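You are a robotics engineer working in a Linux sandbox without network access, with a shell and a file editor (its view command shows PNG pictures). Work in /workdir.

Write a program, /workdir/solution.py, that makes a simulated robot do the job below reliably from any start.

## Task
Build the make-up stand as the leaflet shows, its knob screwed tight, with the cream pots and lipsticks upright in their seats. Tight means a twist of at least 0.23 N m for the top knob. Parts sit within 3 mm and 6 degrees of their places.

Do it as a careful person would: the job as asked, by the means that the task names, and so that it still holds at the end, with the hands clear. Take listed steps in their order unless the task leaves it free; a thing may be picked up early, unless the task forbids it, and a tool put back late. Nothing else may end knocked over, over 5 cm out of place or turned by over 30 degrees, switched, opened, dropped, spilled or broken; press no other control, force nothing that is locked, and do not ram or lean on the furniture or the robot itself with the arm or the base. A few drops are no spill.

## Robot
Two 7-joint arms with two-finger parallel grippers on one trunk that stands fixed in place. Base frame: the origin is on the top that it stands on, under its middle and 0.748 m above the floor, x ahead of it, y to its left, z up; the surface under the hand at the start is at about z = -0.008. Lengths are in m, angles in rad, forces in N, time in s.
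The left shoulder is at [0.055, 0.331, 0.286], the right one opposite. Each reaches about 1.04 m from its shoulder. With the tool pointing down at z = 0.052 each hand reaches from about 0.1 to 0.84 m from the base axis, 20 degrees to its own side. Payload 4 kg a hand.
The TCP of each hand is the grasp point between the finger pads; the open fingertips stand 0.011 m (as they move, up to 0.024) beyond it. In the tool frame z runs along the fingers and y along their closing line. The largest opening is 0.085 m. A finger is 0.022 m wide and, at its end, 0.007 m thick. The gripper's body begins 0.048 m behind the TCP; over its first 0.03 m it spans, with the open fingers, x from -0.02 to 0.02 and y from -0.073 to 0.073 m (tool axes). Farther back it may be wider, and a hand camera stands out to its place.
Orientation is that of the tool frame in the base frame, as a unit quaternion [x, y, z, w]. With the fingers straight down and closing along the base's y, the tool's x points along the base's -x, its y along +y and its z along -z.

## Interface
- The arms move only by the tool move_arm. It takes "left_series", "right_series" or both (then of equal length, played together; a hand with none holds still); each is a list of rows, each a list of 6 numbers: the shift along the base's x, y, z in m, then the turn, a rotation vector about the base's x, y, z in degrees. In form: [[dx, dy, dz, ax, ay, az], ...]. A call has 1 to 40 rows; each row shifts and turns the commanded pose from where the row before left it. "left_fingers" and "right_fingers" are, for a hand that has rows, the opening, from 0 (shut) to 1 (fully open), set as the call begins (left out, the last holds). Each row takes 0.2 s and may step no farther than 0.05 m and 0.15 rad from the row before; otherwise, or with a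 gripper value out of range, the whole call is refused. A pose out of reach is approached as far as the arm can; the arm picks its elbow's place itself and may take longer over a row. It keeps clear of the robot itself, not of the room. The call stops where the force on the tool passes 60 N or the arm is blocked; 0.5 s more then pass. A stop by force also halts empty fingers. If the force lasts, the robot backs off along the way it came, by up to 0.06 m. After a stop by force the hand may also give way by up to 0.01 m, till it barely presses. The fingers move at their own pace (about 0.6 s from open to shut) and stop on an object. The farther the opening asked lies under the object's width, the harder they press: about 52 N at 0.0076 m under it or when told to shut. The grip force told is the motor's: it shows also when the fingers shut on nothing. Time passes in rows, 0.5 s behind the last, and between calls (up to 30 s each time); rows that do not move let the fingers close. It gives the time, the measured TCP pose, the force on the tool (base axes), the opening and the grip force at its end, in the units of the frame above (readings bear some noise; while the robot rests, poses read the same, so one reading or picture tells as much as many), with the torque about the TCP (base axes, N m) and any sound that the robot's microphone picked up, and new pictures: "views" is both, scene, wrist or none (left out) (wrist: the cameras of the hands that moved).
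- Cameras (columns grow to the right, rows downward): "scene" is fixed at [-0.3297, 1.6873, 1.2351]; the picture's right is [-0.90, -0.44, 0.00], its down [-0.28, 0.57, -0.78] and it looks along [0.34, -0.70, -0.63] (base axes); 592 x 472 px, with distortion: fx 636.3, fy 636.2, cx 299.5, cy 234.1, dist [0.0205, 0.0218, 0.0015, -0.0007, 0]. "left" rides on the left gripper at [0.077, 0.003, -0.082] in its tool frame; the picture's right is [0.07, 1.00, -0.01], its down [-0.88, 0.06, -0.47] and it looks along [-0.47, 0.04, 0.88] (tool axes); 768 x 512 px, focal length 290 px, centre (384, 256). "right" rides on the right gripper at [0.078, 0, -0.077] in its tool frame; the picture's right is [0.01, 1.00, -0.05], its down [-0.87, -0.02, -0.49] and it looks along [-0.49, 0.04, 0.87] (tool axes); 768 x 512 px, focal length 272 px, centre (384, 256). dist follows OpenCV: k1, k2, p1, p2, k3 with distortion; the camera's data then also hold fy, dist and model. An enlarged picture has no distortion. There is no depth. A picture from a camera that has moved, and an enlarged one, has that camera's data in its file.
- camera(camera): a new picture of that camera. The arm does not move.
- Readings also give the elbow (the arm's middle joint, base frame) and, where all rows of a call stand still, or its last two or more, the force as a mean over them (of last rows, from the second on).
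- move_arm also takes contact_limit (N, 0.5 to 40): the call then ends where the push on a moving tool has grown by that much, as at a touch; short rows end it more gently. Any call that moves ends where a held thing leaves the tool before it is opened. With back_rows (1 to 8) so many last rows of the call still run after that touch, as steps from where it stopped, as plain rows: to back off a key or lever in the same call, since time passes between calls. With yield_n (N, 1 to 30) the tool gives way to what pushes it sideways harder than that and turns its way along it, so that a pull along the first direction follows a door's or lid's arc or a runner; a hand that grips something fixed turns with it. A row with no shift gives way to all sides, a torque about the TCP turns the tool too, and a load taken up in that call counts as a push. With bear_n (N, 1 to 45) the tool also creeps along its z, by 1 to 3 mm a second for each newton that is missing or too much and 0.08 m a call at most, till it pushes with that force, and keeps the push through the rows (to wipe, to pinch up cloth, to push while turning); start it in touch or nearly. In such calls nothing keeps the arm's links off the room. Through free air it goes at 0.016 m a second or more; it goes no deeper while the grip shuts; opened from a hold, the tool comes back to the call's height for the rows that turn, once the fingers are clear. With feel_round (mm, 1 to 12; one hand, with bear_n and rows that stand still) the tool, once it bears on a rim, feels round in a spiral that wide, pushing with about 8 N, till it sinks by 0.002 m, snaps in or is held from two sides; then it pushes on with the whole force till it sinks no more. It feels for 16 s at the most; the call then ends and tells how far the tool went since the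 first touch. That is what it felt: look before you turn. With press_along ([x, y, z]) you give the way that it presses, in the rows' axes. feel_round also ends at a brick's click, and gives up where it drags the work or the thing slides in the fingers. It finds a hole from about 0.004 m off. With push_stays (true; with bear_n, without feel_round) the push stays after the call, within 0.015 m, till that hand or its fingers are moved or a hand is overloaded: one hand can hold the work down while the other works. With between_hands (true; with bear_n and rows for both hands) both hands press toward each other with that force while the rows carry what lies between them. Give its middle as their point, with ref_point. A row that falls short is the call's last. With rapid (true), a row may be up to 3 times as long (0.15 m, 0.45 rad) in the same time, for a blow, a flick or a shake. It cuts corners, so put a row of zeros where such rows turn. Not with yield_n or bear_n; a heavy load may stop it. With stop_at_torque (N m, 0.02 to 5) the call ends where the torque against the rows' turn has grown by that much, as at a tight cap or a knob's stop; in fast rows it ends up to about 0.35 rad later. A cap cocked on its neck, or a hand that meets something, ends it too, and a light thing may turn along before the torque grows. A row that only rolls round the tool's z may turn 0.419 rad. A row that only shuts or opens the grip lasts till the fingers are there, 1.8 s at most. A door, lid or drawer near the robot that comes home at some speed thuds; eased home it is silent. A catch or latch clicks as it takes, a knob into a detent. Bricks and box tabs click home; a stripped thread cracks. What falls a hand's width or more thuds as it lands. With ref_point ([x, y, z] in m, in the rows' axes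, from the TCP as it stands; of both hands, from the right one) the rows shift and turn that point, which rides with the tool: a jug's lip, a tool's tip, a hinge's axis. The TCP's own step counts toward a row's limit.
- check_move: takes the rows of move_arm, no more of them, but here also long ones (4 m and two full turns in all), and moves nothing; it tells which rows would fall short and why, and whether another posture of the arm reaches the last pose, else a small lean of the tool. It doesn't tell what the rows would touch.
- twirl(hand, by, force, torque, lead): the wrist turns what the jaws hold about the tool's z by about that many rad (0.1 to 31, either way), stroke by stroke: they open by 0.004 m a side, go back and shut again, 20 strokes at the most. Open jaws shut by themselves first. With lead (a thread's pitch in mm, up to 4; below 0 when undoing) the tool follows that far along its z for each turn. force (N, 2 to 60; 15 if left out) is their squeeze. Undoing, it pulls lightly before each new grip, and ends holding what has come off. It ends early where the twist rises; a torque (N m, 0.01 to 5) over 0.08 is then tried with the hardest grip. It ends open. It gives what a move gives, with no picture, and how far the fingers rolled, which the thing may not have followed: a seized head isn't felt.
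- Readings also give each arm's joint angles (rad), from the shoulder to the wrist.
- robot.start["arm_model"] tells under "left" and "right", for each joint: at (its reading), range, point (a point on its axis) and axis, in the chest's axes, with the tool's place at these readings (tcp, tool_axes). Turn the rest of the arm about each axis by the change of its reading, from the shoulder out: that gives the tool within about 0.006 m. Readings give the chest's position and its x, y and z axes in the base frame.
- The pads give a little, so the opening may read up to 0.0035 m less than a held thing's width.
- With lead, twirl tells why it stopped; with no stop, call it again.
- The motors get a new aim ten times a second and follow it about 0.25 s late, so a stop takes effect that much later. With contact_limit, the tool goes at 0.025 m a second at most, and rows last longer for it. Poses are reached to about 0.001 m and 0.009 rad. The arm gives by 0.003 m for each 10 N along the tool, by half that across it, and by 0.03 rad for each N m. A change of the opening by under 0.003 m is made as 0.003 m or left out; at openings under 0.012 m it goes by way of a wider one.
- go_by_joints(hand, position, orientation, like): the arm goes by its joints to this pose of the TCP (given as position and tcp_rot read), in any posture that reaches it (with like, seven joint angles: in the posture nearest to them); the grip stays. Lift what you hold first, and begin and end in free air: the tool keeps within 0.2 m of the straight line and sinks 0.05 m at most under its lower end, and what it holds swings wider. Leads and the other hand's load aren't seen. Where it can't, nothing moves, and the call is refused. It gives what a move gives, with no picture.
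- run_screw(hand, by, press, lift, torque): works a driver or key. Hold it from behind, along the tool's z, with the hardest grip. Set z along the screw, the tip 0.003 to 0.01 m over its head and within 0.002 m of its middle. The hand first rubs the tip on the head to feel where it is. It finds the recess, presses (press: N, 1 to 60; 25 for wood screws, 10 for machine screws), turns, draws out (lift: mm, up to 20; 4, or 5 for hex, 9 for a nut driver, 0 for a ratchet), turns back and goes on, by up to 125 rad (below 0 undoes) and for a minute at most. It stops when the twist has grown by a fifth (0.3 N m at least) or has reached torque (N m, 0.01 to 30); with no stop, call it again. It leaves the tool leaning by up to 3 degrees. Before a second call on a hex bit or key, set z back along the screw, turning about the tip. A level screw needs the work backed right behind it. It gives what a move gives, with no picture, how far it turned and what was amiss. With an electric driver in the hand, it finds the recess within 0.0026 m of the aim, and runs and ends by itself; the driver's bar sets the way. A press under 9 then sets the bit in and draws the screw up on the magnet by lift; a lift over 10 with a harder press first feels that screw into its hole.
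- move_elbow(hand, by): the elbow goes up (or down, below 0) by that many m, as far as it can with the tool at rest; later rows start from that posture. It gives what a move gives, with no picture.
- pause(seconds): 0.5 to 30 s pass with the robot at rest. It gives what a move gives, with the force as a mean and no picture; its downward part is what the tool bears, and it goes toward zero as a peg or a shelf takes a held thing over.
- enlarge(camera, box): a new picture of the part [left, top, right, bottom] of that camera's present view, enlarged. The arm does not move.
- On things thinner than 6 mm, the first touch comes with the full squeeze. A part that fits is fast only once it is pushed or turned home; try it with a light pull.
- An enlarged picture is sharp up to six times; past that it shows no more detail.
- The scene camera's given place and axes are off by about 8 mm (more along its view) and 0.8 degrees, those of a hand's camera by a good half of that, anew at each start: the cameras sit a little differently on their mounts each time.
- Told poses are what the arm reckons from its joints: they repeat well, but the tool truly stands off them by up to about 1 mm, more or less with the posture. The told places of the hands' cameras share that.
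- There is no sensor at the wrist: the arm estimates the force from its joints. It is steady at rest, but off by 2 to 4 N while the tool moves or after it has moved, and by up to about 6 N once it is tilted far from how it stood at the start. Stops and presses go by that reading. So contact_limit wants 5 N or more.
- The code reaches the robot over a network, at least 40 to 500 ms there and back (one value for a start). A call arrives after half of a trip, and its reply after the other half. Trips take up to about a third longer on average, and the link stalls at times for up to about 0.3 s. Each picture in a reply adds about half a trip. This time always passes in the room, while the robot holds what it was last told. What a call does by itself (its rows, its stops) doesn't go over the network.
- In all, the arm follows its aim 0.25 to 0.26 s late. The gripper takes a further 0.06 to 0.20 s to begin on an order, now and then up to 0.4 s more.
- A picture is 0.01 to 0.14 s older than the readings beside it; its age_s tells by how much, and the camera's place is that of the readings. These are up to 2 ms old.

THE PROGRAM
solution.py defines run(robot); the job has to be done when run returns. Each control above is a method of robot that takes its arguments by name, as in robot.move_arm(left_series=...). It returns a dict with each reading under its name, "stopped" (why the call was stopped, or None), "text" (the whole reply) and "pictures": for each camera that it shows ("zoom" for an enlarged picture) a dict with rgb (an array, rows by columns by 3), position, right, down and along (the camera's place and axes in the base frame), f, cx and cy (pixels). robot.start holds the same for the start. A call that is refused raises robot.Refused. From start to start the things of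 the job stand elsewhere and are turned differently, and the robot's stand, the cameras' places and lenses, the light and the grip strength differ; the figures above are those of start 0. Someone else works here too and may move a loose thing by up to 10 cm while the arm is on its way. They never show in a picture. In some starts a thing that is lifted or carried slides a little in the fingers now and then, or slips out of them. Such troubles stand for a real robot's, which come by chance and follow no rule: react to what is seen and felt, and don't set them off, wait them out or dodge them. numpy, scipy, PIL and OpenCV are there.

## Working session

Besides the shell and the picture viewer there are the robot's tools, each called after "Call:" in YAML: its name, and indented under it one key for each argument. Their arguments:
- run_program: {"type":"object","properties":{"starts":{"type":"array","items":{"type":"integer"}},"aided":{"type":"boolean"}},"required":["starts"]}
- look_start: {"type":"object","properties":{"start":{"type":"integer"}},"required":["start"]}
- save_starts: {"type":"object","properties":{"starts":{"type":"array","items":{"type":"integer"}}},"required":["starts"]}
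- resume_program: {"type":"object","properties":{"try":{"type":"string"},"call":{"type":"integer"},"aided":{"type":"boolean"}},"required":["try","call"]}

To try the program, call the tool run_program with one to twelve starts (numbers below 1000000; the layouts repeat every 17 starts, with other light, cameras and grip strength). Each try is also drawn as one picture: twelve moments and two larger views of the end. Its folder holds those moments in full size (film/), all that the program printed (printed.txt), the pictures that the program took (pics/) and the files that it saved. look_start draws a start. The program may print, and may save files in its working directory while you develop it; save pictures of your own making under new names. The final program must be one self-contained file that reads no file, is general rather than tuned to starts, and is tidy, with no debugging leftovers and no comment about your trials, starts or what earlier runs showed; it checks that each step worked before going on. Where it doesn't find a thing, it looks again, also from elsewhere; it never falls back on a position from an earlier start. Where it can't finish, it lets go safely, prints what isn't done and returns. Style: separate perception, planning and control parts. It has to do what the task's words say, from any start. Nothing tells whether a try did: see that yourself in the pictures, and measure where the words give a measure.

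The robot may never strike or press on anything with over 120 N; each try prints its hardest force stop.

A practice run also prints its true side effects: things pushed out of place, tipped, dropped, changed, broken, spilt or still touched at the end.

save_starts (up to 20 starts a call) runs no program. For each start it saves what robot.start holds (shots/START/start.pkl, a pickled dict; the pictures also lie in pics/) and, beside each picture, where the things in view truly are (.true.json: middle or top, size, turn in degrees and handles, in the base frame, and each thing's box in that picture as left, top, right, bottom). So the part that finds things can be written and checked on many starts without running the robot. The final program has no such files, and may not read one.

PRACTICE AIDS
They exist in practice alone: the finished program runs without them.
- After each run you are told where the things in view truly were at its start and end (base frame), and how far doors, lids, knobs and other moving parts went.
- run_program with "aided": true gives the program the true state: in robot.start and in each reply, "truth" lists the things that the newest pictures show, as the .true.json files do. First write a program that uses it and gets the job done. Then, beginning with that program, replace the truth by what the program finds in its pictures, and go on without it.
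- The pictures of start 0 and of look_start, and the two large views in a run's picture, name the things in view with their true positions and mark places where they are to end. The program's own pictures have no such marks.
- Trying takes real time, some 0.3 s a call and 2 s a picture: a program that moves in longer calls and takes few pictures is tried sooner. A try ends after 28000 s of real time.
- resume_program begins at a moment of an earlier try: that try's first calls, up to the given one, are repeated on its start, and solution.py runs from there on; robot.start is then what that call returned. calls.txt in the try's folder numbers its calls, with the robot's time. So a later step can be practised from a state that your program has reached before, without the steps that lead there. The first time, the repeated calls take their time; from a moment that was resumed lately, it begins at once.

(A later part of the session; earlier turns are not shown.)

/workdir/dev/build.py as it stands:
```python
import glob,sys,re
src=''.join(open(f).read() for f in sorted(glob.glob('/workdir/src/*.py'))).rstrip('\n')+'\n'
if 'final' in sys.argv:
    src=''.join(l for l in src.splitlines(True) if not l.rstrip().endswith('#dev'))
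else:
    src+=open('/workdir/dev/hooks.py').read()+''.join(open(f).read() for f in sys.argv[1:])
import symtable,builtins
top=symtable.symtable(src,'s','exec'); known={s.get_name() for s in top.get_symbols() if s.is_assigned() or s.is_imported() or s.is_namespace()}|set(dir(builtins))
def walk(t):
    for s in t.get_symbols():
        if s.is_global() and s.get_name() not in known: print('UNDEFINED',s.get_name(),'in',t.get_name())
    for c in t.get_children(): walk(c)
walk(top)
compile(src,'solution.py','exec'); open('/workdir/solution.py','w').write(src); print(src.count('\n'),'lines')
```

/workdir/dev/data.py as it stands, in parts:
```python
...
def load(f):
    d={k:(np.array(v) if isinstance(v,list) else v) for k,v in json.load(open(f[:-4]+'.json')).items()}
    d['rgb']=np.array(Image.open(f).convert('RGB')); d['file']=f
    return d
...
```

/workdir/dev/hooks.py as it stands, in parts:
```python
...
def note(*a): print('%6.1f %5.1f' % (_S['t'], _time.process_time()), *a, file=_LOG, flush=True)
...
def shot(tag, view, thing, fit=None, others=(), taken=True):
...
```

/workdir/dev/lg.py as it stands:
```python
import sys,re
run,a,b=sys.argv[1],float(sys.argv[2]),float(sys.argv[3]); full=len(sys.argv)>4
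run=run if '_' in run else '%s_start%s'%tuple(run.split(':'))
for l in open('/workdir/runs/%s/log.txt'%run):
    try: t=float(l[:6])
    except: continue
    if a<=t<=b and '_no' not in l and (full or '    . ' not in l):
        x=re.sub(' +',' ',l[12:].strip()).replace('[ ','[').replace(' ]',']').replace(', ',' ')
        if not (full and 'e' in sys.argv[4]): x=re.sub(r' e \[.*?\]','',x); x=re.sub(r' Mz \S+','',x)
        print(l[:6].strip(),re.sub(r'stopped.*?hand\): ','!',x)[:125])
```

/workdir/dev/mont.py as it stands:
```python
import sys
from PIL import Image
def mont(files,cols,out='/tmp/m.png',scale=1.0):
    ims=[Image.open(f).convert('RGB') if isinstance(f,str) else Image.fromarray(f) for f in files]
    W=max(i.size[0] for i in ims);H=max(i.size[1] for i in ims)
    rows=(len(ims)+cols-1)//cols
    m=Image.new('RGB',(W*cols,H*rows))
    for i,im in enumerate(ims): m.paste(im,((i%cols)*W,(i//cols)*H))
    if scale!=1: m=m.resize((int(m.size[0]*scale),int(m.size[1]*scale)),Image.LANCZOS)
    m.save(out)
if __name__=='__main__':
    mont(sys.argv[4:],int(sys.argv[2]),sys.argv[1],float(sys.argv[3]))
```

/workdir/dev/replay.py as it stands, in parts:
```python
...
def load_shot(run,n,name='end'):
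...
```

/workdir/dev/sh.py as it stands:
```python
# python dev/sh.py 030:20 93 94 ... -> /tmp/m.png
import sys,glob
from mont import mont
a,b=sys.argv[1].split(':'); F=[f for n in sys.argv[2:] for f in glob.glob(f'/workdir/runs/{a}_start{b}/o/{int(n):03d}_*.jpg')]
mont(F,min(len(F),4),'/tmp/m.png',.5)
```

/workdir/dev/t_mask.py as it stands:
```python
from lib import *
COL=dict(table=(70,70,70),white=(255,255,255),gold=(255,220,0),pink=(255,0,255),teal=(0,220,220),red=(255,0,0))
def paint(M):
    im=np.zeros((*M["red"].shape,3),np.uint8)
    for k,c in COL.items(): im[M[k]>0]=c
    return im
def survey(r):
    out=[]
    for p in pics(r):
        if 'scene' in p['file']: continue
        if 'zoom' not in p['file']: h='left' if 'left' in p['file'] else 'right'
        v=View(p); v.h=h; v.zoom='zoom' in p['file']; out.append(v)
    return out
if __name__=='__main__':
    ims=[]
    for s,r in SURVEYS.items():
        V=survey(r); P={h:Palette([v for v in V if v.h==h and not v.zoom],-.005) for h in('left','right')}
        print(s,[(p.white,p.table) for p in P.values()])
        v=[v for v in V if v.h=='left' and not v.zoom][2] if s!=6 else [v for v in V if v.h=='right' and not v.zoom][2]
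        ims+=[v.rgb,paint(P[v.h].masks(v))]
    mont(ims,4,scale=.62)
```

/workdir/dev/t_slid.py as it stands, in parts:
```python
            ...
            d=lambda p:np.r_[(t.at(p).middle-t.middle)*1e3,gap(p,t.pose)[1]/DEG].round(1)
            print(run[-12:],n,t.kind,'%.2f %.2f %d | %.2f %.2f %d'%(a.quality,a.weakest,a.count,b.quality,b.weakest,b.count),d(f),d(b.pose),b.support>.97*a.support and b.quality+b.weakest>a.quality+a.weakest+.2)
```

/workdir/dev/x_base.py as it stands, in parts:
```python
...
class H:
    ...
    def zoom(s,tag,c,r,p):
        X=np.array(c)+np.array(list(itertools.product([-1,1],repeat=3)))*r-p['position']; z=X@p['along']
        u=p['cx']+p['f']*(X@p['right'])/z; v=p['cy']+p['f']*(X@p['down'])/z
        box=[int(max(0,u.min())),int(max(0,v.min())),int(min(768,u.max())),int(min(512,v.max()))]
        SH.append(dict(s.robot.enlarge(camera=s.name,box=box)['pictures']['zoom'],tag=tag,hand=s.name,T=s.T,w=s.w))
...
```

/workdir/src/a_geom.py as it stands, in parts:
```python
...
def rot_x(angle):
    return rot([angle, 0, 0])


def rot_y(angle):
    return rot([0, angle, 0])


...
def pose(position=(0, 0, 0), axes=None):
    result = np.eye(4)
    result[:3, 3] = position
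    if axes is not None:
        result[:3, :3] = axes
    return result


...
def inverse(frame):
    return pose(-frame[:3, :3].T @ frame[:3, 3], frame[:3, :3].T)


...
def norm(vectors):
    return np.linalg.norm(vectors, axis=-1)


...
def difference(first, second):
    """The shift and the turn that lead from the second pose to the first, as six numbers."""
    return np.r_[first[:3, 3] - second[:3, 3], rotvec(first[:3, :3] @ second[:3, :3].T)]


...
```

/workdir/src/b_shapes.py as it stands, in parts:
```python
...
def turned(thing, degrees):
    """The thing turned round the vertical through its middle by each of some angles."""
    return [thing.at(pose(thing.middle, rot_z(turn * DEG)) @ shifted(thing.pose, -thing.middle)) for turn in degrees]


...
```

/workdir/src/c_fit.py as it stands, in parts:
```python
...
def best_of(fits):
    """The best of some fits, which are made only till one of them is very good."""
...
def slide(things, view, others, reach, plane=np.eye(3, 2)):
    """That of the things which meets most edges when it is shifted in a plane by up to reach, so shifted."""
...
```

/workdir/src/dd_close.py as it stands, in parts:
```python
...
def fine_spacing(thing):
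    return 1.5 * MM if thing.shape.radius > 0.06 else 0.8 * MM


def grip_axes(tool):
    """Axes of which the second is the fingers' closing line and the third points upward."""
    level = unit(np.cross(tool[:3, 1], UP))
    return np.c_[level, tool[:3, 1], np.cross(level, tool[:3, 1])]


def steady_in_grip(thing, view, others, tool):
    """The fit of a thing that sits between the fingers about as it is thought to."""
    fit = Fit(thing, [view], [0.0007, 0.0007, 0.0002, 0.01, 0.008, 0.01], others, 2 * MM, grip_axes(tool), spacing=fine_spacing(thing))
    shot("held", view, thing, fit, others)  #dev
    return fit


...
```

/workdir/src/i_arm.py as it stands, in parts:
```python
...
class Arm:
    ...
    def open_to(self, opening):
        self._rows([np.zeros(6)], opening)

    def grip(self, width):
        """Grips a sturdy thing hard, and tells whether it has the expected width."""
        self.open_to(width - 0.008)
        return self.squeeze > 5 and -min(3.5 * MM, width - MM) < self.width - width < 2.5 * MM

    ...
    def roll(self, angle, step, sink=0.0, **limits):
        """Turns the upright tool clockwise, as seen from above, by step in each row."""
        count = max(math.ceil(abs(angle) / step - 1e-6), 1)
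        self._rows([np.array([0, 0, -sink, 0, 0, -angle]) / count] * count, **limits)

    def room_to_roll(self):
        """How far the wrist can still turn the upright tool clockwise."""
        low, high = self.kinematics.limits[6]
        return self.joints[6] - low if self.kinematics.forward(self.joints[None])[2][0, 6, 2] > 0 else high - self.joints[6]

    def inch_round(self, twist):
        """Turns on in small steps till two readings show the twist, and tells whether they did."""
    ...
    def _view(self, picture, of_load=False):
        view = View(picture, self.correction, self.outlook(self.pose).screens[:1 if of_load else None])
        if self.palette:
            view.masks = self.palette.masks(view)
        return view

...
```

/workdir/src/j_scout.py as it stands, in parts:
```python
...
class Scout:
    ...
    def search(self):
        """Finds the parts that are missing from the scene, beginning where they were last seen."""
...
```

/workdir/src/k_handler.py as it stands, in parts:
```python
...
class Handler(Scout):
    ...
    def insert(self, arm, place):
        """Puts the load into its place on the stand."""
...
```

Call:
resume_program:
  try: "035_start230"
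  call: 682

```text
start 230: the program ran to its end; ended at 1234 s after 89 calls; force stops 0; side effects: mu long2 is still touched; mu knob is still touched; picture: runs/037_start230/film.png
truly, at the start (base frame, m): stand foot middle [0.33, 0.121, 0.068], turned -58.0 degrees; large tier middle [0.477, 0.322, 0.004], turned -96.0 degrees; small tier middle [0.369, -0.307, 0.004], turned -66.0 degrees; square sleeve middle [0.136, -0.216, 0.025], turned 114.0 degrees; long divider middle [0.219, -0.236, 0.015], turned -7.0 degrees; long divider middle [0.207, -0.269, 0.015], turned 174.0 degrees; long divider middle [0.323, 0.315, 0.015], turned 2.0 degrees; long divider middle [0.199, -0.335, 0.015], turned -7.0 degrees; short divider middle [0.311, 0.382, 0.011], turned 1.0 degrees; short divider middle [0.322, 0.349, 0.011], turned -179.0 degrees; short divider middle [0.209, -0.303, 0.011], turned -8.0 degrees; short divider middle [0.324, 0.281, 0.011], turned 1.0 degrees; cream pot middle [0.135, -0.124, 0.008], turned -33.0 degrees; lipstick middle [0.267, -0.079, 0.024], turned 69.0 degrees; cream pot middle [0.415, -0.082, 0.008], turned -11.0 degrees; lipstick middle [0.191, 0.176, 0.024], turned -2.0 degrees
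truly, at the end (base frame, m): large tier middle [0.338, 0.111, 0.022], turned -153.0 degrees; small tier middle [0.337, 0.111, 0.12], turned -66.0 degrees; long divider middle [0.292, 0.089, 0.031], turned -153.0 degrees; short divider middle [0.374, 0.128, 0.126], turned 24.0 degrees; short divider middle [0.321, 0.147, 0.126], turned 114.0 degrees; short divider middle [0.354, 0.075, 0.126], turned -66.0 degrees; short divider middle [0.301, 0.095, 0.125], turned 24.0 degrees; lipstick middle [0.267, -0.079, 0.024], turned 69.0 degrees; cream pot middle [0.286, 0.128, 0.029], turned 4.0 degrees; lipstick middle [0.191, 0.176, 0.024], turned -2.0 degrees; cream pot middle [0.319, 0.059, 0.029], turned 55.0 degrees; lipstick middle [-0.04, -0.117, 0.024], turned 78.0 degrees; lipstick middle [0.137, 0.058, 0.024], turned -34.0 degrees; divider rest middle [0.322, 0.332, -0.003], turned -88.0 degrees; leaflet middle [0.633, -0.024, 0.129], turned -95.0 degrees; divider rest middle [0.212, -0.286, -0.003], turned -97.0 degrees
start -0.12 g 34.1 0.0301
inch 0.26 0.22 0.27 0.36 0.32 0.18 0.10 0.25 0.16 0.14 0.23 0.23 0.07 0.27 g 33.9 0.0301
open -0.06 g 0.0 0.0381
free -0.08 -0.13 -0.06 -0.07 -0.17 -0.03 g 0.1 0.0381
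shut -0.12 g 55.5 0.0296
inch 0.10 0.27 0.08 0.30 0.33 0.49 0.52 0.39 0.48 0.40 0.32 0.29 0.43 0.24 0.47 0.21 g 55.6 0.0296
open -0.21 g 0.1 0.0384
free 0.04 -0.06 0.02 -0.18 -0.04 -0.08 g 0.0 0.0384
8 -0.01 g 32.2 0.0296
inch 0.19 0.20 0.26 0.11 0.24 0.14 0.48 0.24 0.28 0.03 0.36 0.21 0.25 0.25 0.22 0.26 g 31.0 0.0301
open -0.02 g 0.0 0.0381
free -0.02 -0.09 -0.10 -0.17 -0.05 -0.06 g 0.0 0.0381
14 -0.10 g 56.1 0.0296
inch 0.33 0.47 0.45 0.43 0.24 0.55 0.36 0.32 0.53 0.54 0.31 0.36 0.59 0.38 0.44 0.44 g 55.3 0.0296
```

```bash
cd /workdir; cat > solution.py <<'E'
def run(robot):
    s = robot.start
    h = 'left' if s['left_position'][2] > s['right_position'][2] else 'right'
    def mv(rows, **k):
        k = {(h + '_fingers' if a == 'f' else a): b for a, b in k.items()}
        r = robot.move_arm(**{h + '_series': rows}, **k); return r
    def show(tag, rs): print(tag, ' '.join('%.2f' % r[h + '_moment'][2] for r in rs), 'g', rs[-1][h + '_gripper_force'], rs[-1][h + '_width'])
    show('start', [s]); w = s[h + '_width']
    inch = [[0, 0, 0, 0, 0, -1.72]] * 2; z = [[0] * 6]
    show('pause.5', [robot.pause(seconds=.5) for _ in range(10)])
    show('pause3', [robot.pause(seconds=3) for _ in range(10)])
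    show('still', [mv(z * 8) for _ in range(10)])
    show('open', [mv(z, f=(w + .008) / .085)]); mv([[0, 0, 0, 0, 0, 15]] * 5)
    show('back', [robot.pause(seconds=2) for _ in range(8)])
    show('free', [mv(inch + z * 8) for _ in range(8)])
    show('shut', [mv(z, f=0)]); show('inch', [mv(inch + z * 8) for _ in range(16)])
    show('pause', [robot.pause(seconds=2) for _ in range(8)])
    print(robot.pause(seconds=2)['text'][:900])
E
```

```text
(no output)
```

Call:
resume_program:
  try: "035_start230"
  call: 682

```text
start 230: the program ran to its end; ended at 1315 s after 74 calls; force stops 0; side effects: mu long2 is still touched; mu knob is still touched; picture: runs/038_start230/film.png
truly, at the start (base frame, m): stand foot middle [0.33, 0.121, 0.068], turned -58.0 degrees; large tier middle [0.477, 0.322, 0.004], turned -96.0 degrees; small tier middle [0.369, -0.307, 0.004], turned -66.0 degrees; square sleeve middle [0.136, -0.216, 0.025], turned 114.0 degrees; long divider middle [0.219, -0.236, 0.015], turned -7.0 degrees; long divider middle [0.207, -0.269, 0.015], turned 174.0 degrees; long divider middle [0.323, 0.315, 0.015], turned 2.0 degrees; long divider middle [0.199, -0.335, 0.015], turned -7.0 degrees; short divider middle [0.311, 0.382, 0.011], turned 1.0 degrees; short divider middle [0.322, 0.349, 0.011], turned -179.0 degrees; short divider middle [0.209, -0.303, 0.011], turned -8.0 degrees; short divider middle [0.324, 0.281, 0.011], turned 1.0 degrees; cream pot middle [0.135, -0.124, 0.008], turned -33.0 degrees; lipstick middle [0.267, -0.079, 0.024], turned 69.0 degrees; cream pot middle [0.415, -0.082, 0.008], turned -11.0 degrees; lipstick middle [0.191, 0.176, 0.024], turned -2.0 degrees
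truly, at the end (base frame, m): large tier middle [0.334, 0.117, 0.021], turned -150.0 degrees; small tier middle [0.334, 0.118, 0.12], turned -63.0 degrees; long divider middle [0.308, 0.163, 0.03], turned 120.0 degrees; long divider middle [0.379, 0.143, 0.031], turned -150.0 degrees; long divider middle [0.288, 0.091, 0.031], turned -150.0 degrees; short divider middle [0.37, 0.136, 0.125], turned 28.0 degrees; short divider middle [0.316, 0.153, 0.125], turned 117.0 degrees; short divider middle [0.352, 0.082, 0.125], turned -63.0 degrees; short divider middle [0.299, 0.099, 0.125], turned 27.0 degrees; lipstick middle [0.267, -0.079, 0.024], turned 69.0 degrees; cream pot middle [0.282, 0.132, 0.029], turned 7.0 degrees; lipstick middle [0.191, 0.176, 0.024], turned -2.0 degrees; cream pot middle [0.318, 0.064, 0.029], turned 58.0 degrees; lipstick middle [-0.04, -0.117, 0.024], turned 78.0 degrees; cream pot middle [0.349, 0.17, 0.029], turned 120.0 degrees; lipstick middle [0.137, 0.058, 0.024], turned -34.0 degrees
start -0.12 g 34.1 0.0301
pause.5 -0.17 -0.19 -0.18 -0.19 -0.12 -0.15 -0.19 -0.12 -0.13 -0.14 g 33.8 0.0301
pause3 -0.10 -0.20 -0.18 -0.20 -0.13 -0.13 -0.15 -0.11 -0.13 -0.20 g 34.2 0.0301
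still -0.21 -0.19 -0.14 -0.14 -0.13 -0.18 -0.18 -0.11 -0.21 -0.19 g 33.9 0.0301
open -0.14 g 0.1 0.0381
back -0.08 -0.09 -0.08 -0.08 -0.08 -0.10 -0.08 -0.09 g 0.2 0.0381
free -0.05 -0.07 -0.08 -0.15 -0.04 -0.10 -0.18 -0.14 g 0.1 0.0381
shut -0.11 g 55.5 0.0296
inch 0.07 0.17 0.10 0.15 0.24 0.22 0.27 0.15 0.23 0.37 0.35 0.33 0.18 0.25 0.20 0.38 g 55.6 0.0296
pause 0.21 0.16 0.14 0.12 0.11 0.08 0.08 0.08 g 55.4 0.0296
time_s: 1314.7
left_position: [0.3319, 0.1184, 0.1709]
left_tcp_rot: [0.984, -0.175, 0.005, 0.0]
left_wrist_force: [1.9, -1.9, 1.7]
left_mean force: [1.89, -1.91, 1.67]
left_moment: [-0.12, -0.22, 0.07]
left_width: 0.0296
left_gripper_force: 54.9
left_joint angles: [1.431, 0.368, 1.0, 2.07, -0.394, 0.897, 0.141]
left_elbow: [0.0901, 0.176, 0.676]
right_position: [0.2555, 0.0692, 0.0549]
right_tcp_rot: [0.893, 0.291, 0.325, -0.108]
right_wrist_force: [-2.0, 4.5, 0.1]
right_mean force: [-2.0, 4.62, 0.08]
right_moment: [-0.02, -0.13, -0.24]
right_width: 0.0083
right_gripper_force: 1.3
right_joint angles: [1.365, 0.712, -0.103, 2.4, -0.89, -0.73, 0.101]
right_elbow: [0.1211, -0.0629, 0.6052]
chest position: [-0.0001, 0.0001, 0.286]
chest axes: [[1.0, 0.0, 0.0], [0.0, 1.0, 0.0], [0.0, 0.0, 1.0]]
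```

```bash
cd /workdir && cat > /tmp/e.py <<'E'
import sys; sys.path.insert(0,'/workdir/dev'); from ed import sub
sub('i_arm',
('''    def grip(self, width):
        """Grips a sturdy thing hard, and tells whether it has the expected width."""
        self.open_to(width - 0.008)
''','''    def grip(self, width, hardest=False):
        """Grips a sturdy thing firmly, and tells whether it has the expected width."""
        self.open_to(0.0 if hardest else width - 0.008)
'''),
(("    def inch_round(", "    def _view("),
'''    def inch_round(self, twist):
        """Turns on in small steps till the last four readings show the twist on average, and tells whether they did."""
        readings = []
        for _ in range(min(16, int(self.room_to_roll() / 0.06) - 2)):
            self.roll(0.06, 0.03)
            readings.append(self.twist)
            if len(readings) >= 4 and np.mean(readings[-4:]) >= twist:
                return True
        return False

'''))
sub('k_handler',("TIGHT = 0.42","TIGHT = 0.36"),("or not arm.grip(hold.width):","or not arm.grip(hold.width, hardest=True):"))
E
python /tmp/e.py; for r in runs/034_start4[235678] runs/036*; do t=$(grep TIGHTEN $r/log.txt | head -1| awk '{print int($1)}'); awk -v t=$t '$1>t && $1<t+220' $r/log.txt | grep -A14 -i "torque\|twist" | grep -o "g [0-9.]* Mz [-0-9.]*" | awk '$2>10{printf "%s ", $4; g=$2} END{print "g",g}'; done
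```

```text
gers. aim 0.55. bear_n leaves commanded pose offset (avoid)
0.29 0.20 0.09 0.17 0.04 -0.02 0.04 -0.01 -0.06 -0.02 0.06 0.09 0.05 0.10 0.13 -0.12 0.35 0.55 0.42 0.61 g 75.6
-0.14 0.17 0.37 g 86.0
-0.18 0.31 0.46 -0.01 0.52 g 59.1
-0.13 0.72 0.56 0.75 g 55.1
-0.26 0.42 -0.02 0.54 g 64.1
-0.32 -0.14 0.11 -0.07 -0.09 -0.11 0.08 0.16 -0.04 -0.03 0.19 0.02 -0.21 0.03 -0.11 -0.06 -0.14 -0.08 -0.12 -0.02 -0.05 -0.03 -0.15 -0.07 0.01 0.00 -0.06 g 29.7
0.12 0.40 0.45 0.56 0.75 g 32.4
-0.10 0.33 0.32 0.38 0.43 0.28 0.30 0.21 0.30 0.32 0.32 0.34 0.30 0.25 0.30 g 37.7
```

```bash
cd /workdir && for r in runs/034_start4[238] runs/036_start230; do echo $r; t=$(grep TIGHTEN $r/log.txt | head -1| awk '{print int($1)}'); awk -v t=$t '$1>t+15 && $1<t+330 {if($3=="PICK")exit; print}' $r/log.txt | grep " \. " | sed 's/.*w \([0-9.]*\) g \([0-9.]*\) Mz \([-0-9.]*\)\(.*\)/\1 \2 \3 \4/' | awk '{printf "%s%s%s ", ($2>10?"G":"o"), $3, ($4!=""?"!":"")} END{print ""}'; grep -o "w [34]\.[0-9] g [0-9.]*" $r/log.txt | sort -k4 -n | tail -1;  done
```

```text
runs/034_start42
o-0.11 o-0.10 o0.25 o0.11 o0.18 o0.11 G0.13 G0.14 o0.14 o0.00 o0.02 G-0.02 G-0.01 o-0.03 o0.03 o0.05 G0.06 G0.03 o0.08 o-0.02 o0.09 G0.08 G0.03 o-0.06 o0.30 o0.19 G0.19 G0.12 o0.14 o0.08 o0.11 G0.04 G0.04 o0.03 o0.09 o0.05 G0.04 G0.29! G0.20 G0.09 G0.17 G0.04 G-0.02 G0.04 G-0.01 G-0.06 G-0.02 G0.06 G0.09 G0.05 G0.10 G0.13 o0.10 o0.01 o0.05 G0.01 G0.13 o0.13 o0.23 o0.20 G0.17 G-0.12! G0.35 G0.55 G0.42 G0.61 o0.07 o0.10 o-0.03 o-0.08 o-0.26 o0.14 o-0.06 o-0.07 o-0.06 o0.28 
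w 3.6 g 82.9
runs/034_start43
o0.02 o0.14 o0.07 o0.20 o0.19 o-0.12 o-0.13 o-0.10 o0.01 o-0.13 G-0.11 G-0.04 o-0.12 o-0.16 o-0.17 G-0.18 G-0.21 o-0.11 o-0.09 o-0.09 G-0.11 G-0.13 o-0.22 o-0.12 o-0.09 G-0.08 G-0.11 o-0.11 o-0.16 o-0.18 G-0.15 G-0.20 o-0.18 o-0.06 o-0.07 G-0.09 G-0.06 o-0.14 o-0.10 o-0.09 G-0.12 G-0.11 o-0.15 o-0.23 o-0.18 G-0.17 G-0.08 o-0.11 o-0.13 o-0.09 G-0.12 G-0.14 o-0.12 o-0.16 o-0.13 G-0.11 G-0.14! G0.17 G0.37 G0.37 o-0.13 o-0.30 o0.06 o-0.03 o-0.03 o0.03 o-0.44 o-0.18 o0.14 o0.03 o0.25 o-0.11 o-0.10 o0.03 
w 3.5 g 83.9
runs/034_start48
o-0.18 o-0.15 o-0.24 o-0.22 o-0.23 o-0.02 o-0.07 o-0.07 o0.07 o-0.22 o-0.06 G-0.07 G-0.06 o-0.06 o-0.03 o-0.07 G-0.10 G0.10 o0.09 o-0.22 o-0.14 G-0.26 G-0.32! G-0.14 G0.11 G-0.07 G-0.09 G-0.11 G0.08 G0.16 G-0.04 G-0.03 G0.19 G0.02 G-0.21 G0.03 G-0.11 o-0.13 o-0.02 o0.04 G-0.07 G-0.21 o-0.03 o-0.18 o0.04 G0.03 G-0.02 o-0.20 o-0.11 o-0.08 G-0.15 G0.02 o-0.02 o0.01 o0.07 G0.05 G-0.05 o-0.02 o-0.04 o0.01 G0.01 G0.07 o-0.11 o-0.17 o-0.22 G-0.26 G-0.06! G-0.14 G-0.08 G-0.12 G-0.02 G-0.05 G-0.03 G-0.15 G-0.07 G0.01 G0.00 G-0.06 G0.04 G-0.03 G-0.09 o-0.08 o0.06 o0.14 G0.08 G-0.23! G0.48 G0.37 G0.35 G0.41 o0.00 o-0.12 o-0.38 o-0.28 o-0.07 o-0.07 o-0.48 o0.04 o-0.29 o-0.07 
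w 3.6 g 34.4
runs/036_start230
o0.02 o-0.01 o0.00 o0.03 o-0.05 o0.02 G0.04 G0.01 o0.01 o-0.06 o0.00 G0.00 G-0.05 o-0.03 o0.02 o0.04 G0.04 G0.02 o0.05 o0.02 o0.01 G0.04 G0.02 o0.03 o0.05 o0.08 G0.10 G-0.06 o-0.01 o0.04 o0.06 G0.02 G-0.06 o-0.06 o0.02 o0.05 G0.03 G0.01 o0.02 o0.02 o0.00 G-0.04 G0.00 o-0.02 o0.00 o0.01 G0.01 G0.02 o0.03 o-0.04 o0.03 G0.02 G-0.10! G0.33 G0.32 G0.38 G0.43 G0.28 G0.30 G0.21 G0.30 G0.32 G0.32 G0.34 G0.30 G0.25 G0.30 o-0.06 o0.00 o0.01 G0.01 G-0.02! G0.16 G0.40 G0.33 G0.38 G0.34 G0.25 G0.25 G0.28 G0.27 G0.37 G0.35 G0.24 G0.21 G0.32 o-0.04 o-0.01 o-0.01 G-0.04 G-0.12! G0.05 G0.22 G0.30 G0.24 G0.21 G0.19 G0.31 G0.36 G0.34 G0.38 G0.31 G0.34 G0.34 G0.41 o0.04 o-0.02 o-0.07 G-0.03 G-0.02! G0.19 G0.33 G0.42 G0.50 G0.49 o-0.02 o-0.06 o-0.14 o-0.14 o0.00 o0.00 o0.07 o-0.23 o0.00 
w 3.5 g 52.1
```

```bash
cd /workdir && cat > /tmp/e.py <<'E'
import sys; sys.path.insert(0,'/workdir/dev'); from ed import sub
sub('i_arm',
(("    def inch_round(", "    def _view("),
'''    def inch_round(self):
        """Turns on in small steps, and yields the twist after each."""
        for _ in range(min(16, int(self.room_to_roll() / 0.06) - 2)):
            self.roll(0.06, 0.03)
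            yield self.twist

'''))
sub('k_handler',
("    TIGHT = 0.36  # N m; well above what is asked, as the reading is rough\n","    TIGHT, TWIST_NOISE = 0.24, 0.1  # N m\n"),
("""        axes, free_twists = turning.tool[:3, :3], []
        grip_height = hold.grasps[hold.costs.argmin()][2, 3]
""","""        axes, grip_height = turning.tool[:3, :3], hold.grasps[hold.costs.argmin()][2, 3]
        free_twists, twists = [], []
"""),
("for _ in range(14):","for _ in range(16):"),
("""            sink = min(""","""            free_twists.append(arm.twist)
            sink = min("""),
("""            tight = arm.stopped and arm.inch_round(np.median(free_twists or [0]) + self.TIGHT)
""","""            tight = arm.stopped and self._gets_tight(arm, twists, np.median(free_twists))
"""),
("""    def _sight_knob(""",'''    def _gets_tight(self, arm, twists, zero):
        """Inches the knob round till the mean of the latest twists shows beyond doubt that it is tight. Tells whether it did."""
        for twist in arm.inch_round():
            twists.append(twist - zero)
            if any(np.mean(twists[-count:]) > self.TIGHT + 2.5 * self.TWIST_NOISE / math.sqrt(count) for count in range(3, len(twists) + 1)):
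                note("TIGHT", np.array(twists[-8:]))  #dev
                return True
        return False

    def _sight_knob('''))
E
python /tmp/e.py; python dev/build.py dev/x_job.py; cat dev/x_resume.py; python dev/lg.py 036:229 150 420 | cut -c1-130 | grep -v "search\|found"| head -50; grep -A12 "no hand has" runs/036_start229/log.txt | grep -v " \. " | cut -c1-130
```

```text
2825 lines
_init0 = Job.__init__
def _init(self, robot):
    run, name = RESUME; d = _pickle.load(open(f'/workdir/runs/{run}/{name}.pkl', 'rb'))
    st = _pickle.load(open('/workdir/shots/%d/start.pkl' % (int(run.split('start')[1].split('_')[0]) % 17), 'rb'))
    robot.start['arm_model'] = st['arm_model']; robot.start['pictures'] = {h: robot.camera(camera=h)['pictures'][h] for h in ('left', 'right')}
    _init0(self, robot); s = self.handler
    room = Room(d['level'], s.free); room.tops, room.border = d['tops'], d['border']; sc = s.scene = Scene(room, d['scale'])
    sc.loose = [Thing(k, sc.shapes[k], p) for k, p in d['loose']]; sc.racks = [Thing('rack', sc.shapes['rack'], p) for p in d['racks']]
    sc.filled = [sc.places[i] for i in d['filled']]; sc.stand = d['stand']; sc.post_yaw = yaw_of(sc.stand)
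    for a in s.arms:
        e = d['arms'][a.name]; a.rest, a.correction = e['rest'], e['correction']; a.palette = Palette.__new__(Palette); vars(a.palette).update(e['palette'])
    a = max(s.arms, key=lambda a: effort(a.joints, a.rest))
    sc.last_seen = [Thing(k, sc.shapes[k], p) for k, p in d.get('last', [('rack', a.pose)])]
    self.explored = True; self.sited = bool(sc.filled); self.tight = len(sc.filled) > 17
Job.__init__ = _init
153.2 FIT 008 cal small tier q 0.95 w 0.93 n 1224 [1. 5.7 -17. 0.5 0.5 -0.8]
158.0 FIT 009 cal small tier q 0.94 w 0.85 n 1232 [-1.7 0.6 -1.4 0.2 0.3 -0.1]
166.4 FIT 010 cal small tier q 0.93 w 0.87 n 1206 [1.2 -2.6 -0.6 0.2 0.2 -0.3]
170.7 FIT 011 cal small tier q 0.93 w 0.90 n 1199 [-7.1 0.7 0.6 0.1 0. -0.]
179.1 FIT 012 cal small tier q 0.95 w 0.89 n 1210 [1.1 1.6 0.4 0.2 -0. -0.]
183.7 FIT 013 cal small tier q 0.93 w 0.92 n 1260 [-0.3 1.1 0.9 0. 0.1 -0.]
188.5 FIT 014 cal small tier q 0.96 w 0.94 n 1210 [-0.3 0.6 0. 0.2 0.1 -0.1]
188.5 calibrated right 7 {'left': np.float64(0.6072693885245023) 'right': np.float64(0.6454161305369045)} 0.9477791507734982 -0.00
233.2 site fails at long divider 3.0 3
233.2 site [0.4 0.32 -0.007] 0.0 4.0
233.2 site [0.4 0.32 -0.007] 0.7853981633974484 1.0
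233.2 SITE [0.4 0.32 -0.007] 0.7853981633974484
233.2 PICK left foot [0.412 0.389 0.072] cost 0.3 lean 10
246.7 FIT 015 find foot q 0.97 w 0.89 n 437 [-0.3 -0.6 -0. 0. -0. 2.]
248.1 FIT 016 find foot q 0.96 w 0.87 n 444 [-0.5 0. -0.3 0. 0. -0.1]
253.6 SET DOWN left foot [0.4 0.32 -0.007]
255.7 TROUBLE the foot slipped out of the fingers
262.3 SITE [0.415 0.39 -0.007] 2.030658369908213
271.5 FIT 017 stand foot q 0.96 w 0.95 n 357 [0.1 0. -0.1 0. -0. 0.]
271.5 FIT 018 stand post q 0.92 w 0.79 n 114 [-0.1 -0.1 0. 0. -0. 29.9]
271.5 PICK left large tier [0.527 0.752 0.007] cost 1.5 lean 20
278.6 FIT 019 find large tier q 0.96 w 0.91 n 1472 [-0.1 -0.8 0.4 0.1 -0.1 0.]
279.8 FIT 020 find large tier q 0.91 w 0.81 n 1160 [0.1 -0.1 -0.2 0.2 0. 0.]
284.6 INSERT left large tier 1
295.0 FIT 021 held large tier q 0.12 w 0.09 n 805 [-0.8 -0.2 0.1 0.2 0.2 0.1]
295.0 FIT 022 slid large tier q 0.35 w 0.20 n 866 [-2.6 1.7 -5.6 -0.8 1.4 -1.4]
295.0 SLID False
297.8 FIT 023 stand foot q 0.96 w 0.82 n 380 [-0.2 -0.3 -0.2 0. -0.1 0.]
297.8 FIT 024 stand post q 0.96 w 0.78 n 143 [-0. 0. 0. 0. -0. -0.]
304.0 FIT 025 held large tier q 0.14 w 0.11 n 870 [-0.2 -0.8 0.2 -0. -1. 0.]
304.0 DOWN large tier 0 0 off [-0.7 0.6 130.3 1.1 -0.6 0.5]
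311.7 FIT 026 held large tier q 0.17 w 0.14 n 797 [-0.3 -0.3 0.2 0. 0. -0.2]
311.7 DOWN large tier 0 0 off [-0.5 0.4 -0.9 -0.2 0.3 0.4]
314.3 FIT 027 left large tier q 0.64 w 0.55 n 1142 [2.4 -1.1 0.6 0.4 -0.1 -2.7]
314.3 LEFT large tier off [2.4 -1. 0.6 0.4 -0.1 -2.7]
314.3 PICK left long divider [0.334 0.752 0.017] cost 1.6 lean 10
323.9 FIT 028 find long divider q 0.97 w 0.60 n 695 [0. -0.9 -1.3 -0.2 -0.3 0.1]
326.6 FIT 029 find long divider q 0.87 w 0.46 n 297 [-0.5 -0.2 0. 0.1 0.1 -0.2]
331.4 TROUBLE the long divider slipped out of the fingers
341.5 FIT 030 stand large tier q 0.94 w 0.91 n 1756 [3.8 -1.8 1.5 -0. -0.2 -3.3]
341.5 FIT 031 stand post q 0.90 w 0.75 n 110 [0.4 -0.2 0. -0. -0. -0.6]
348.3 PICK left long divider [0.335 0.752 0.016] cost 1.1 lean 10
357.7 FIT 032 find long divider q 0.97 w 0.93 n 654 [-0.8 -1.3 1.3 0.1 -0.6 -0.1]
359.4 FIT 033 find long divider q 1.00 w 0.96 n 297 [-0.1 -0.1 0.1 -0. -0. -0.]
364.0 INSERT left long divider 2
370.1 FIT 034 held long divider q 1.00 w 1.00 n 150 [-0.2 -0.1 0.1 -0.1 -0. -0.]
370.1 FIT 035 stand large tier q 0.90 w 0.87 n 1284 [-0.1 -0.5 -0.3 0. 0.1 -2.7]
373.9 FIT 036 held long divider q 1.00 w 1.00 n 124 [0.1 -0.1 0.1 -0.1 -0.1 -0.]
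373.9 DOWN long divider 0 0 off [0.4 0. 0.4 -0.3 -0.4 -0.]
380.8 FIT 037 left long divider q 0.99 w 0.20 n 649 [1. -0. 0.1 -0.4 -0.4 0.1]
1166.0 113.5 TROUBLE no hand has room to move the lipstick
1166.0 113.6 PICK left lipstick [0.565 0.441 0.027] cost 1.6 lean 10
1180.3 113.9 FIT 156 find lipstick q 0.88 w 0.83 n 272 [-0.6 -0.7 -0.2 -0.  -0.1 -2.9]
1181.3 114.0 FIT 157 find lipstick q 0.95 w 0.92 n 283 [-0.3  0.  -0.3 -0.  -0.1 -3.2]
```

```bash
cd /workdir && grep -n "_gets_tight\|hardest\|TWIST_NOISE" src/*.py | cut -c1-160; python dev/sh.py 036:229 21 22 25 26
```

```text
src/i_arm.py:137:    def grip(self, width, hardest=False):
src/i_arm.py:139:        self.open_to(0.0 if hardest else width - 0.008)
src/k_handler.py:12:    TIGHT, TWIST_NOISE = 0.24, 0.1  # N m
src/k_handler.py:228:            if arm.feel(pose(knob + UP * grip_height, tool_axes(yaw_of(arm.pose)))) > 3 * MM or not arm.grip(hold.width, hardest=True):
src/k_handler.py:234:            tight = arm.stopped and self._gets_tight(arm, twists, np.median(free_twists))
src/k_handler.py:244:    def _gets_tight(self, arm, twists, zero):
src/k_handler.py:248:            if any(np.mean(twists[-count:]) > self.TIGHT + 2.5 * self.TWIST_NOISE / math.sqrt(count) for count in range(3, len(twists) + 1)
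```

View /tmp/m.png

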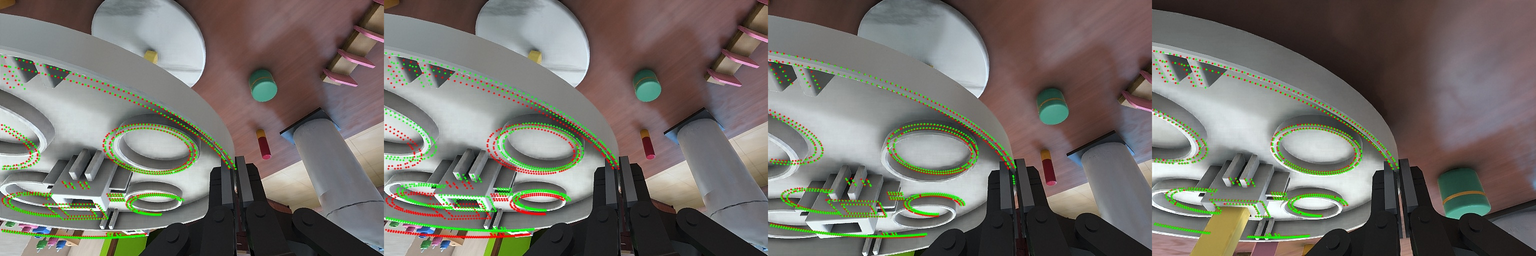

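```bash
cd /workdir/dev && cat t_slid.py; cat > tmp.py <<'E'
from replay import *
import time
s,v,t,others,fit=load_shot('/workdir/runs/036_start229',21)
tool=v.screens[0].pose; axes=grip_axes(tool)
for ang in range(-20,21,4):
  for dr in (-6,0,6):
    th=t.at(tool@pose(axes=rot_y(ang*DEG))@inverse(tool)@t.pose)
    P=pose(tool[:3,3],axes); th=th.at(P@pose(axes=rot_x(dr*DEG))@inverse(P)@th.pose)
    t0=time.time(); st=slide([th],v,others,.012,axes[:,::2]); f=Fit(st,[v],[.003,.001,.003,.1,.1,.05],others,6*MM,axes,spacing=3*MM)
    if f.quality>.4: print(ang,dr,'%.2f %.2f'%(f.quality,f.weakest),(difference(inverse(P)@f.pose@inverse(t.pose)@P,pose())/np.repeat([MM,DEG],3)).round(1),'%.2f'%(time.time()-t0))
E
python tmp.py
```

```text
from replay import *
import re,solution
for run in sorted(glob.glob('/workdir/runs/02[6-9]_*')+glob.glob('/workdir/runs/03*')):
    if not os.path.exists(run+'/end.pkl'): continue
    L=open(run+'/log.txt').read().split('\n')
    for i,l in enumerate(L):
        if l.endswith('SLID'):
            n=int(re.search(r'FIT (\d+)',L[i-1])[1])
            try: s,v,t,o,f=load_shot(run,n)
            except Exception as e: print(run,n,repr(e)); continue
            tool=v.screens[0].pose
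            a=steady_in_grip(t,v,o,tool); b=slid_in_grip(t,v,o,tool)
            d=lambda p:np.r_[(t.at(p).middle-t.middle)*1e3,gap(p,t.pose)[1]/DEG].round(1)
            print(run[-12:],n,t.kind,'%.2f %.2f %d | %.2f %.2f %d'%(a.quality,a.weakest,a.count,b.quality,b.weakest,b.count),d(f),d(b.pose),b.support>.97*a.support and b.quality+b.weakest>a.quality+a.weakest+.2)
-4 6 0.76 0.64 [ 6.5 -0.2 -1.9  1.6 -0.1 -4.6] 0.08
0 0 0.74 0.56 [ 6.6 -0.3 -2.2  1.5 -0.2 -4.5] 0.08
0 6 0.69 0.61 [ 6.2 -0.1 -1.6  1.7 -0.  -4.5] 0.08
4 0 0.60 0.48 [ 7.9 -1.1 -2.6  1.5  0.  -4.6] 0.08
```

```bash
cd /workdir && cat > /tmp/e.py <<'E'
import sys; sys.path.insert(0,'/workdir/dev'); from ed import sub
sub('dd_close',
(("def slid_in_grip(", "    shot(\"slid\""),
'''def slid_in_grip(thing, view, others, tool):
    """The fit of a thing that may have slid and swung between the fingers. A tier may also droop, and turn as its rim slides."""
    axes, turns, doubt, reach = grip_axes(tool), [0], [0.003, 0.0003, 0.003, 0.004, 0.1, 0.004], 2 * MM
    if "tier" in thing.kind:
        turns, doubt, reach = [0, -4, 4, -8, 8], [0.003, 0.001, 0.003, 0.05, 0.1, 0.05], 4 * MM
    swings = tool @ np.array([pose(axes=rot_y(angle * DEG)) for angle in range(-20, 21, 4)]) @ inverse(tool)
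    fit = best_of(Fit(slide([thing.at(frame) for frame in swings @ start.pose], view, others, 0.012, axes[:, ::2]),
                      [view], doubt, others, reach, axes, spacing=fine_spacing(thing)) for start in turned(thing, turns))
'''))
E
python /tmp/e.py; python dev/build.py dev/x_job.py; cd dev; cat > tmp.py <<'E'
from replay import *
import re,time
for run in sorted(glob.glob('/workdir/runs/03[1-6]*')):
    if not os.path.exists(run+'/end.pkl'): continue
    for l in open(run+'/log.txt'):
        if re.search(r'slid (large|small) tier',l):
            n=int(re.search(r'FIT (\d+)',l)[1])
            try: s,v,t,o,f=load_shot(run,n)
            except Exception as e: print(run,n,repr(e)); continue
            tool=v.screens[0].pose; t0=time.time()
            a=steady_in_grip(t,v,o,tool); b=slid_in_grip(t,v,o,tool)
            d=lambda p:np.r_[(t.at(p).middle-t.middle)*1e3,difference(p,t.pose)[3:]/DEG].round(1)
            print(run[-12:],n,t.kind[0],'%.2f %.2f | old %s | %.2f %.2f'%(a.quality,a.weakest,re.search(r'q (\S+)',l)[1],b.quality,b.weakest),d(b.pose),b.support>.97*a.support and b.quality+b.weakest>a.quality+a.weakest+.2,'%.1f'%(time.time()-t0))
E
python tmp.py | cut -c1-130
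```

```text
2827 lines
/031_start21 20 l 0.79 0.71 | old 0.76 | 0.76 0.72 [-1.1 -0.3 -0.7  0.1  0.1  0.4] False 2.2
/031_start21 83 s 0.77 0.70 | old 0.77 | 0.77 0.71 [-1.1  0.9 -0.4  0.3  0.2 -0.5] False 2.3
/031_start22 24 l 0.78 0.74 | old 0.79 | 0.82 0.79 [-0.8 -0.2 -0.5  0.2  0.2 -0.5] False 2.2
/031_start22 90 s 0.77 0.67 | old 0.83 | 0.83 0.77 [1.  0.6 1.3 0.4 0.6 0.5] False 2.3
/031_start23 20 l 0.72 0.68 | old 0.76 | 0.76 0.71 [ 1.5  0.6 -0.8 -0.8 -0.6 -0.8] False 2.1
/031_start23 84 s 0.83 0.78 | old 0.83 | 0.87 0.86 [ 0.6 -0.3  0.2  0.1 -0.1 -0.5] False 2.5
/031_start24 28 l 0.50 0.32 | old 0.93 | 0.93 0.82 [-2.6 -0.1 -0.8  0.9  0.3 -1.6] True 2.4
/031_start25 20 l 0.59 0.54 | old 0.69 | 0.69 0.59 [ 1.3 -1.1 -0.8 -0.1  0.4 -1.2] False 2.0
/031_start26 25 l 0.93 0.79 | old 0.92 | 0.93 0.80 [ 0.8  0.4  0.   0.1 -0.  -0.3] False 1.9
/032_start25 24 l 0.69 0.50 | old 0.71 | 0.67 0.56 [ 0.2 -0.5 -0.5  0.3  0.3 -0.2] False 2.2
/032_start25 92 s 0.81 0.73 | old 0.83 | 0.84 0.76 [-0.2  0.2  0.5 -0.4 -0.2  0. ] False 2.5
/032_start26 41 l 0.19 0.15 | old 0.80 | 0.82 0.75 [-1.3  1.3 -2.6 -1.   1.4  2.7] True 2.3
/032_start30 37 l 0.58 0.44 | old 0.83 | 0.84 0.80 [ 0.7 -1.1 -1.3  0.1 -0.5  0.6] True 2.2
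/032_start30 102 s 0.83 0.79 | old 0.78 | 0.79 0.72 [-0.9  0.2 -0.8  0.3  0.1 -0.7] False 2.5
/032_start31 21 l 0.55 0.49 | old 0.68 | 0.69 0.57 [ 0.4 -0.2 -1.1 -0.6  0.3 -0.5] True 2.0
/032_start32 91 s 0.79 0.76 | old 0.78 | 0.78 0.75 [-0.1  0.9 -0.3  0.3  0.1  0.2] False 2.4
/032_start35 32 l 0.88 0.79 | old 0.86 | 0.86 0.80 [-1.1  1.2 -1.  -0.4  0.6  0.7] False 1.8
/033_start26 20 l 0.21 0.11 | old 0.80 | 0.82 0.72 [-0.6  0.4 -3.2 -1.1  1.4  2.7] True 2.0
/033_start26 84 s 0.86 0.79 | old 0.83 | 0.86 0.79 [ 1.  -0.2 -0.4  0.1  0.3 -2.3] False 2.4
/033_start36 24 l 0.66 0.63 | old 0.66 | 0.66 0.63 [ 0.   1.1  0.4 -0.7 -0.6  0.2] False 2.0
/033_start37 88 s 0.77 0.70 | old 0.77 | 0.77 0.71 [-1.1  0.1  0.3  0.2 -0.   0.4] False 2.4
/033_start38 20 l 0.86 0.79 | old 0.88 | 0.88 0.78 [ 0.3  0.2  0.4  0.2  0.1 -0.2] False 1.8
/033_start38 84 s 0.83 0.80 | old 0.82 | 0.83 0.80 [-0.  -1.   0.   0.6  0.7 -0.1] False 2.7
/033_start39 26 l 0.84 0.64 | old 0.84 | 0.84 0.63 [-0.6  0.4  0.3 -0.1  0.3 -0.1] False 2.5
/033_start39 93 s 0.83 0.78 | old 0.90 | 0.90 0.78 [ 0.  -0.9  1.4  0.  -0.1  0.2] False 2.5
/033_start40 20 l 0.71 0.55 | old 0.71 | 0.71 0.57 [ 0.4  0.9  0.4  0.2  0.  -0.6] False 2.1
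/034_start42 24 l 0.46 0.37 | old 0.79 | 0.77 0.68 [ 0.3  0.6  2.7 -1.3 -0.4 -0.2] True 1.9
/034_start42 93 s 0.85 0.79 | old 0.86 | 0.85 0.79 [ 0.6  0.4  0.5  0.3 -0.2 -0.6] False 2.6
/034_start43 20 l 0.73 0.67 | old 0.74 | 0.73 0.69 [ 0.5  0.7  0.2 -0.1  0.   0.3] False 2.5
/034_start43 88 s 0.55 0.38 | old 0.85 | 0.86 0.81 [-0.6 -0.5 -0.9 -0.3  0.5  2.9] True 2.5
/034_start45 20 l 0.87 0.76 | old 0.87 | 0.87 0.76 [-0.4 -0.4 -0.4  0.2  0.   0. ] False 2.8
/034_start46 30 l 0.72 0.59 | old 0.73 | 0.74 0.59 [-0.7 -0.  -1.1  0.5  0.6 -0.9] False 2.0
/034_start46 104 s 0.82 0.69 | old 0.93 | 0.93 0.91 [ 0.6 -0.3 -1.9  1.  -1.   0.4] True 2.7
/034_start47 35 l 0.12 0.07 | old 0.54 | 0.83 0.70 [ 0.4 -3.4 -3.   0.2  1.8 -3.4] True 2.5
/034_start47 101 s 0.84 0.80 | old 0.79 | 0.79 0.74 [-0.   0.2 -1.6  0.8  0.2  0. ] False 2.5
/034_start48 20 l 0.42 0.34 | old 0.88 | 0.88 0.85 [ 0.5  2.   0.3 -0.3  0.6 -4.4] True 2.9
/034_start48 96 s 0.79 0.71 | old 0.84 | 0.79 0.72 [-0.8 -0.5 -0.5 -0.  -0.1 -0.3] False 2.7
036_start229 22 l 0.12 0.09 | old 0.35 | 0.76 0.58 [ 0.7 -0.7 -4.5 -1.1  1.2 -4.6] True 2.0
036_start229 92 s 0.83 0.78 | old 0.80 | 0.81 0.75 [-0.5  1.7 -0.8  0.9  0.2  0.1] False 2.6
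036_start230 20 l 0.06 0.04 | old 0.55 | 0.78 0.72 [-1.1  2.  -5.3 -1.1  2.   4.3] True 2.4
036_start230 85 s 0.82 0.78 | old 0.76 | 0.84 0.80 [ 0.1 -0.1  0.5 -0.5  0.8 -3.2] False 2.6
```

```bash
cd /workdir/dev && cat > tmp.py <<'E'
from replay import *
run='/workdir/runs/035_start229'
F=sorted(glob.glob(run+'/pics/*zoom.json'),key=lambda f:int(os.path.basename(f).split('_')[0])); out=[]
for j in F:
    q=json.load(open(j)); n=int(os.path.basename(j).split('_')[0])
    if n>350 and norm(np.array(q['position'])-[.16,.24,0])<.3: out.append(j[:-4]+'png'); print(n,np.round(q['position'],3),round(q['f']),q.get('time_s'),end=' | ')
mont(out[:12],4,scale=.5)
E
python tmp.py
```

```text
367 [0.36  0.326 0.167] 580 None | 371 [0.281 0.326 0.205] 748 None | 373 [0.362 0.326 0.203] 759 None | 422 [0.114 0.078 0.207] 576 None | 440 [0.116 0.075 0.134] 563 None | 452 [0.15  0.158 0.177] 948 None | 454 [0.092 0.1   0.18 ] 942 None | 456 [0.093 0.105 0.134] 765 None | 506 [0.057 0.094 0.171] 1112 None | 508 [0.092 0.13  0.122] 1044 None | 510 [0.093 0.128 0.062] 991 None | 546 [0.174 0.248 0.237] 882 None | 548 [0.142 0.314 0.202] 848 None | 550 [0.139 0.321 0.139] 623 None | 558 [0.173 0.252 0.235] 882 None | 561 [0.138 0.318 0.199] 857 None | 563 [0.139 0.32  0.138] 623 None | 571 [0.174 0.252 0.235] 882 None | 573 [0.141 0.319 0.197] 852 None | 575 [0.144 0.311 0.143] 620 None | 585 [0.179 0.241 0.234] 887 None | 587 [0.144 0.309 0.203] 857 None | 
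```

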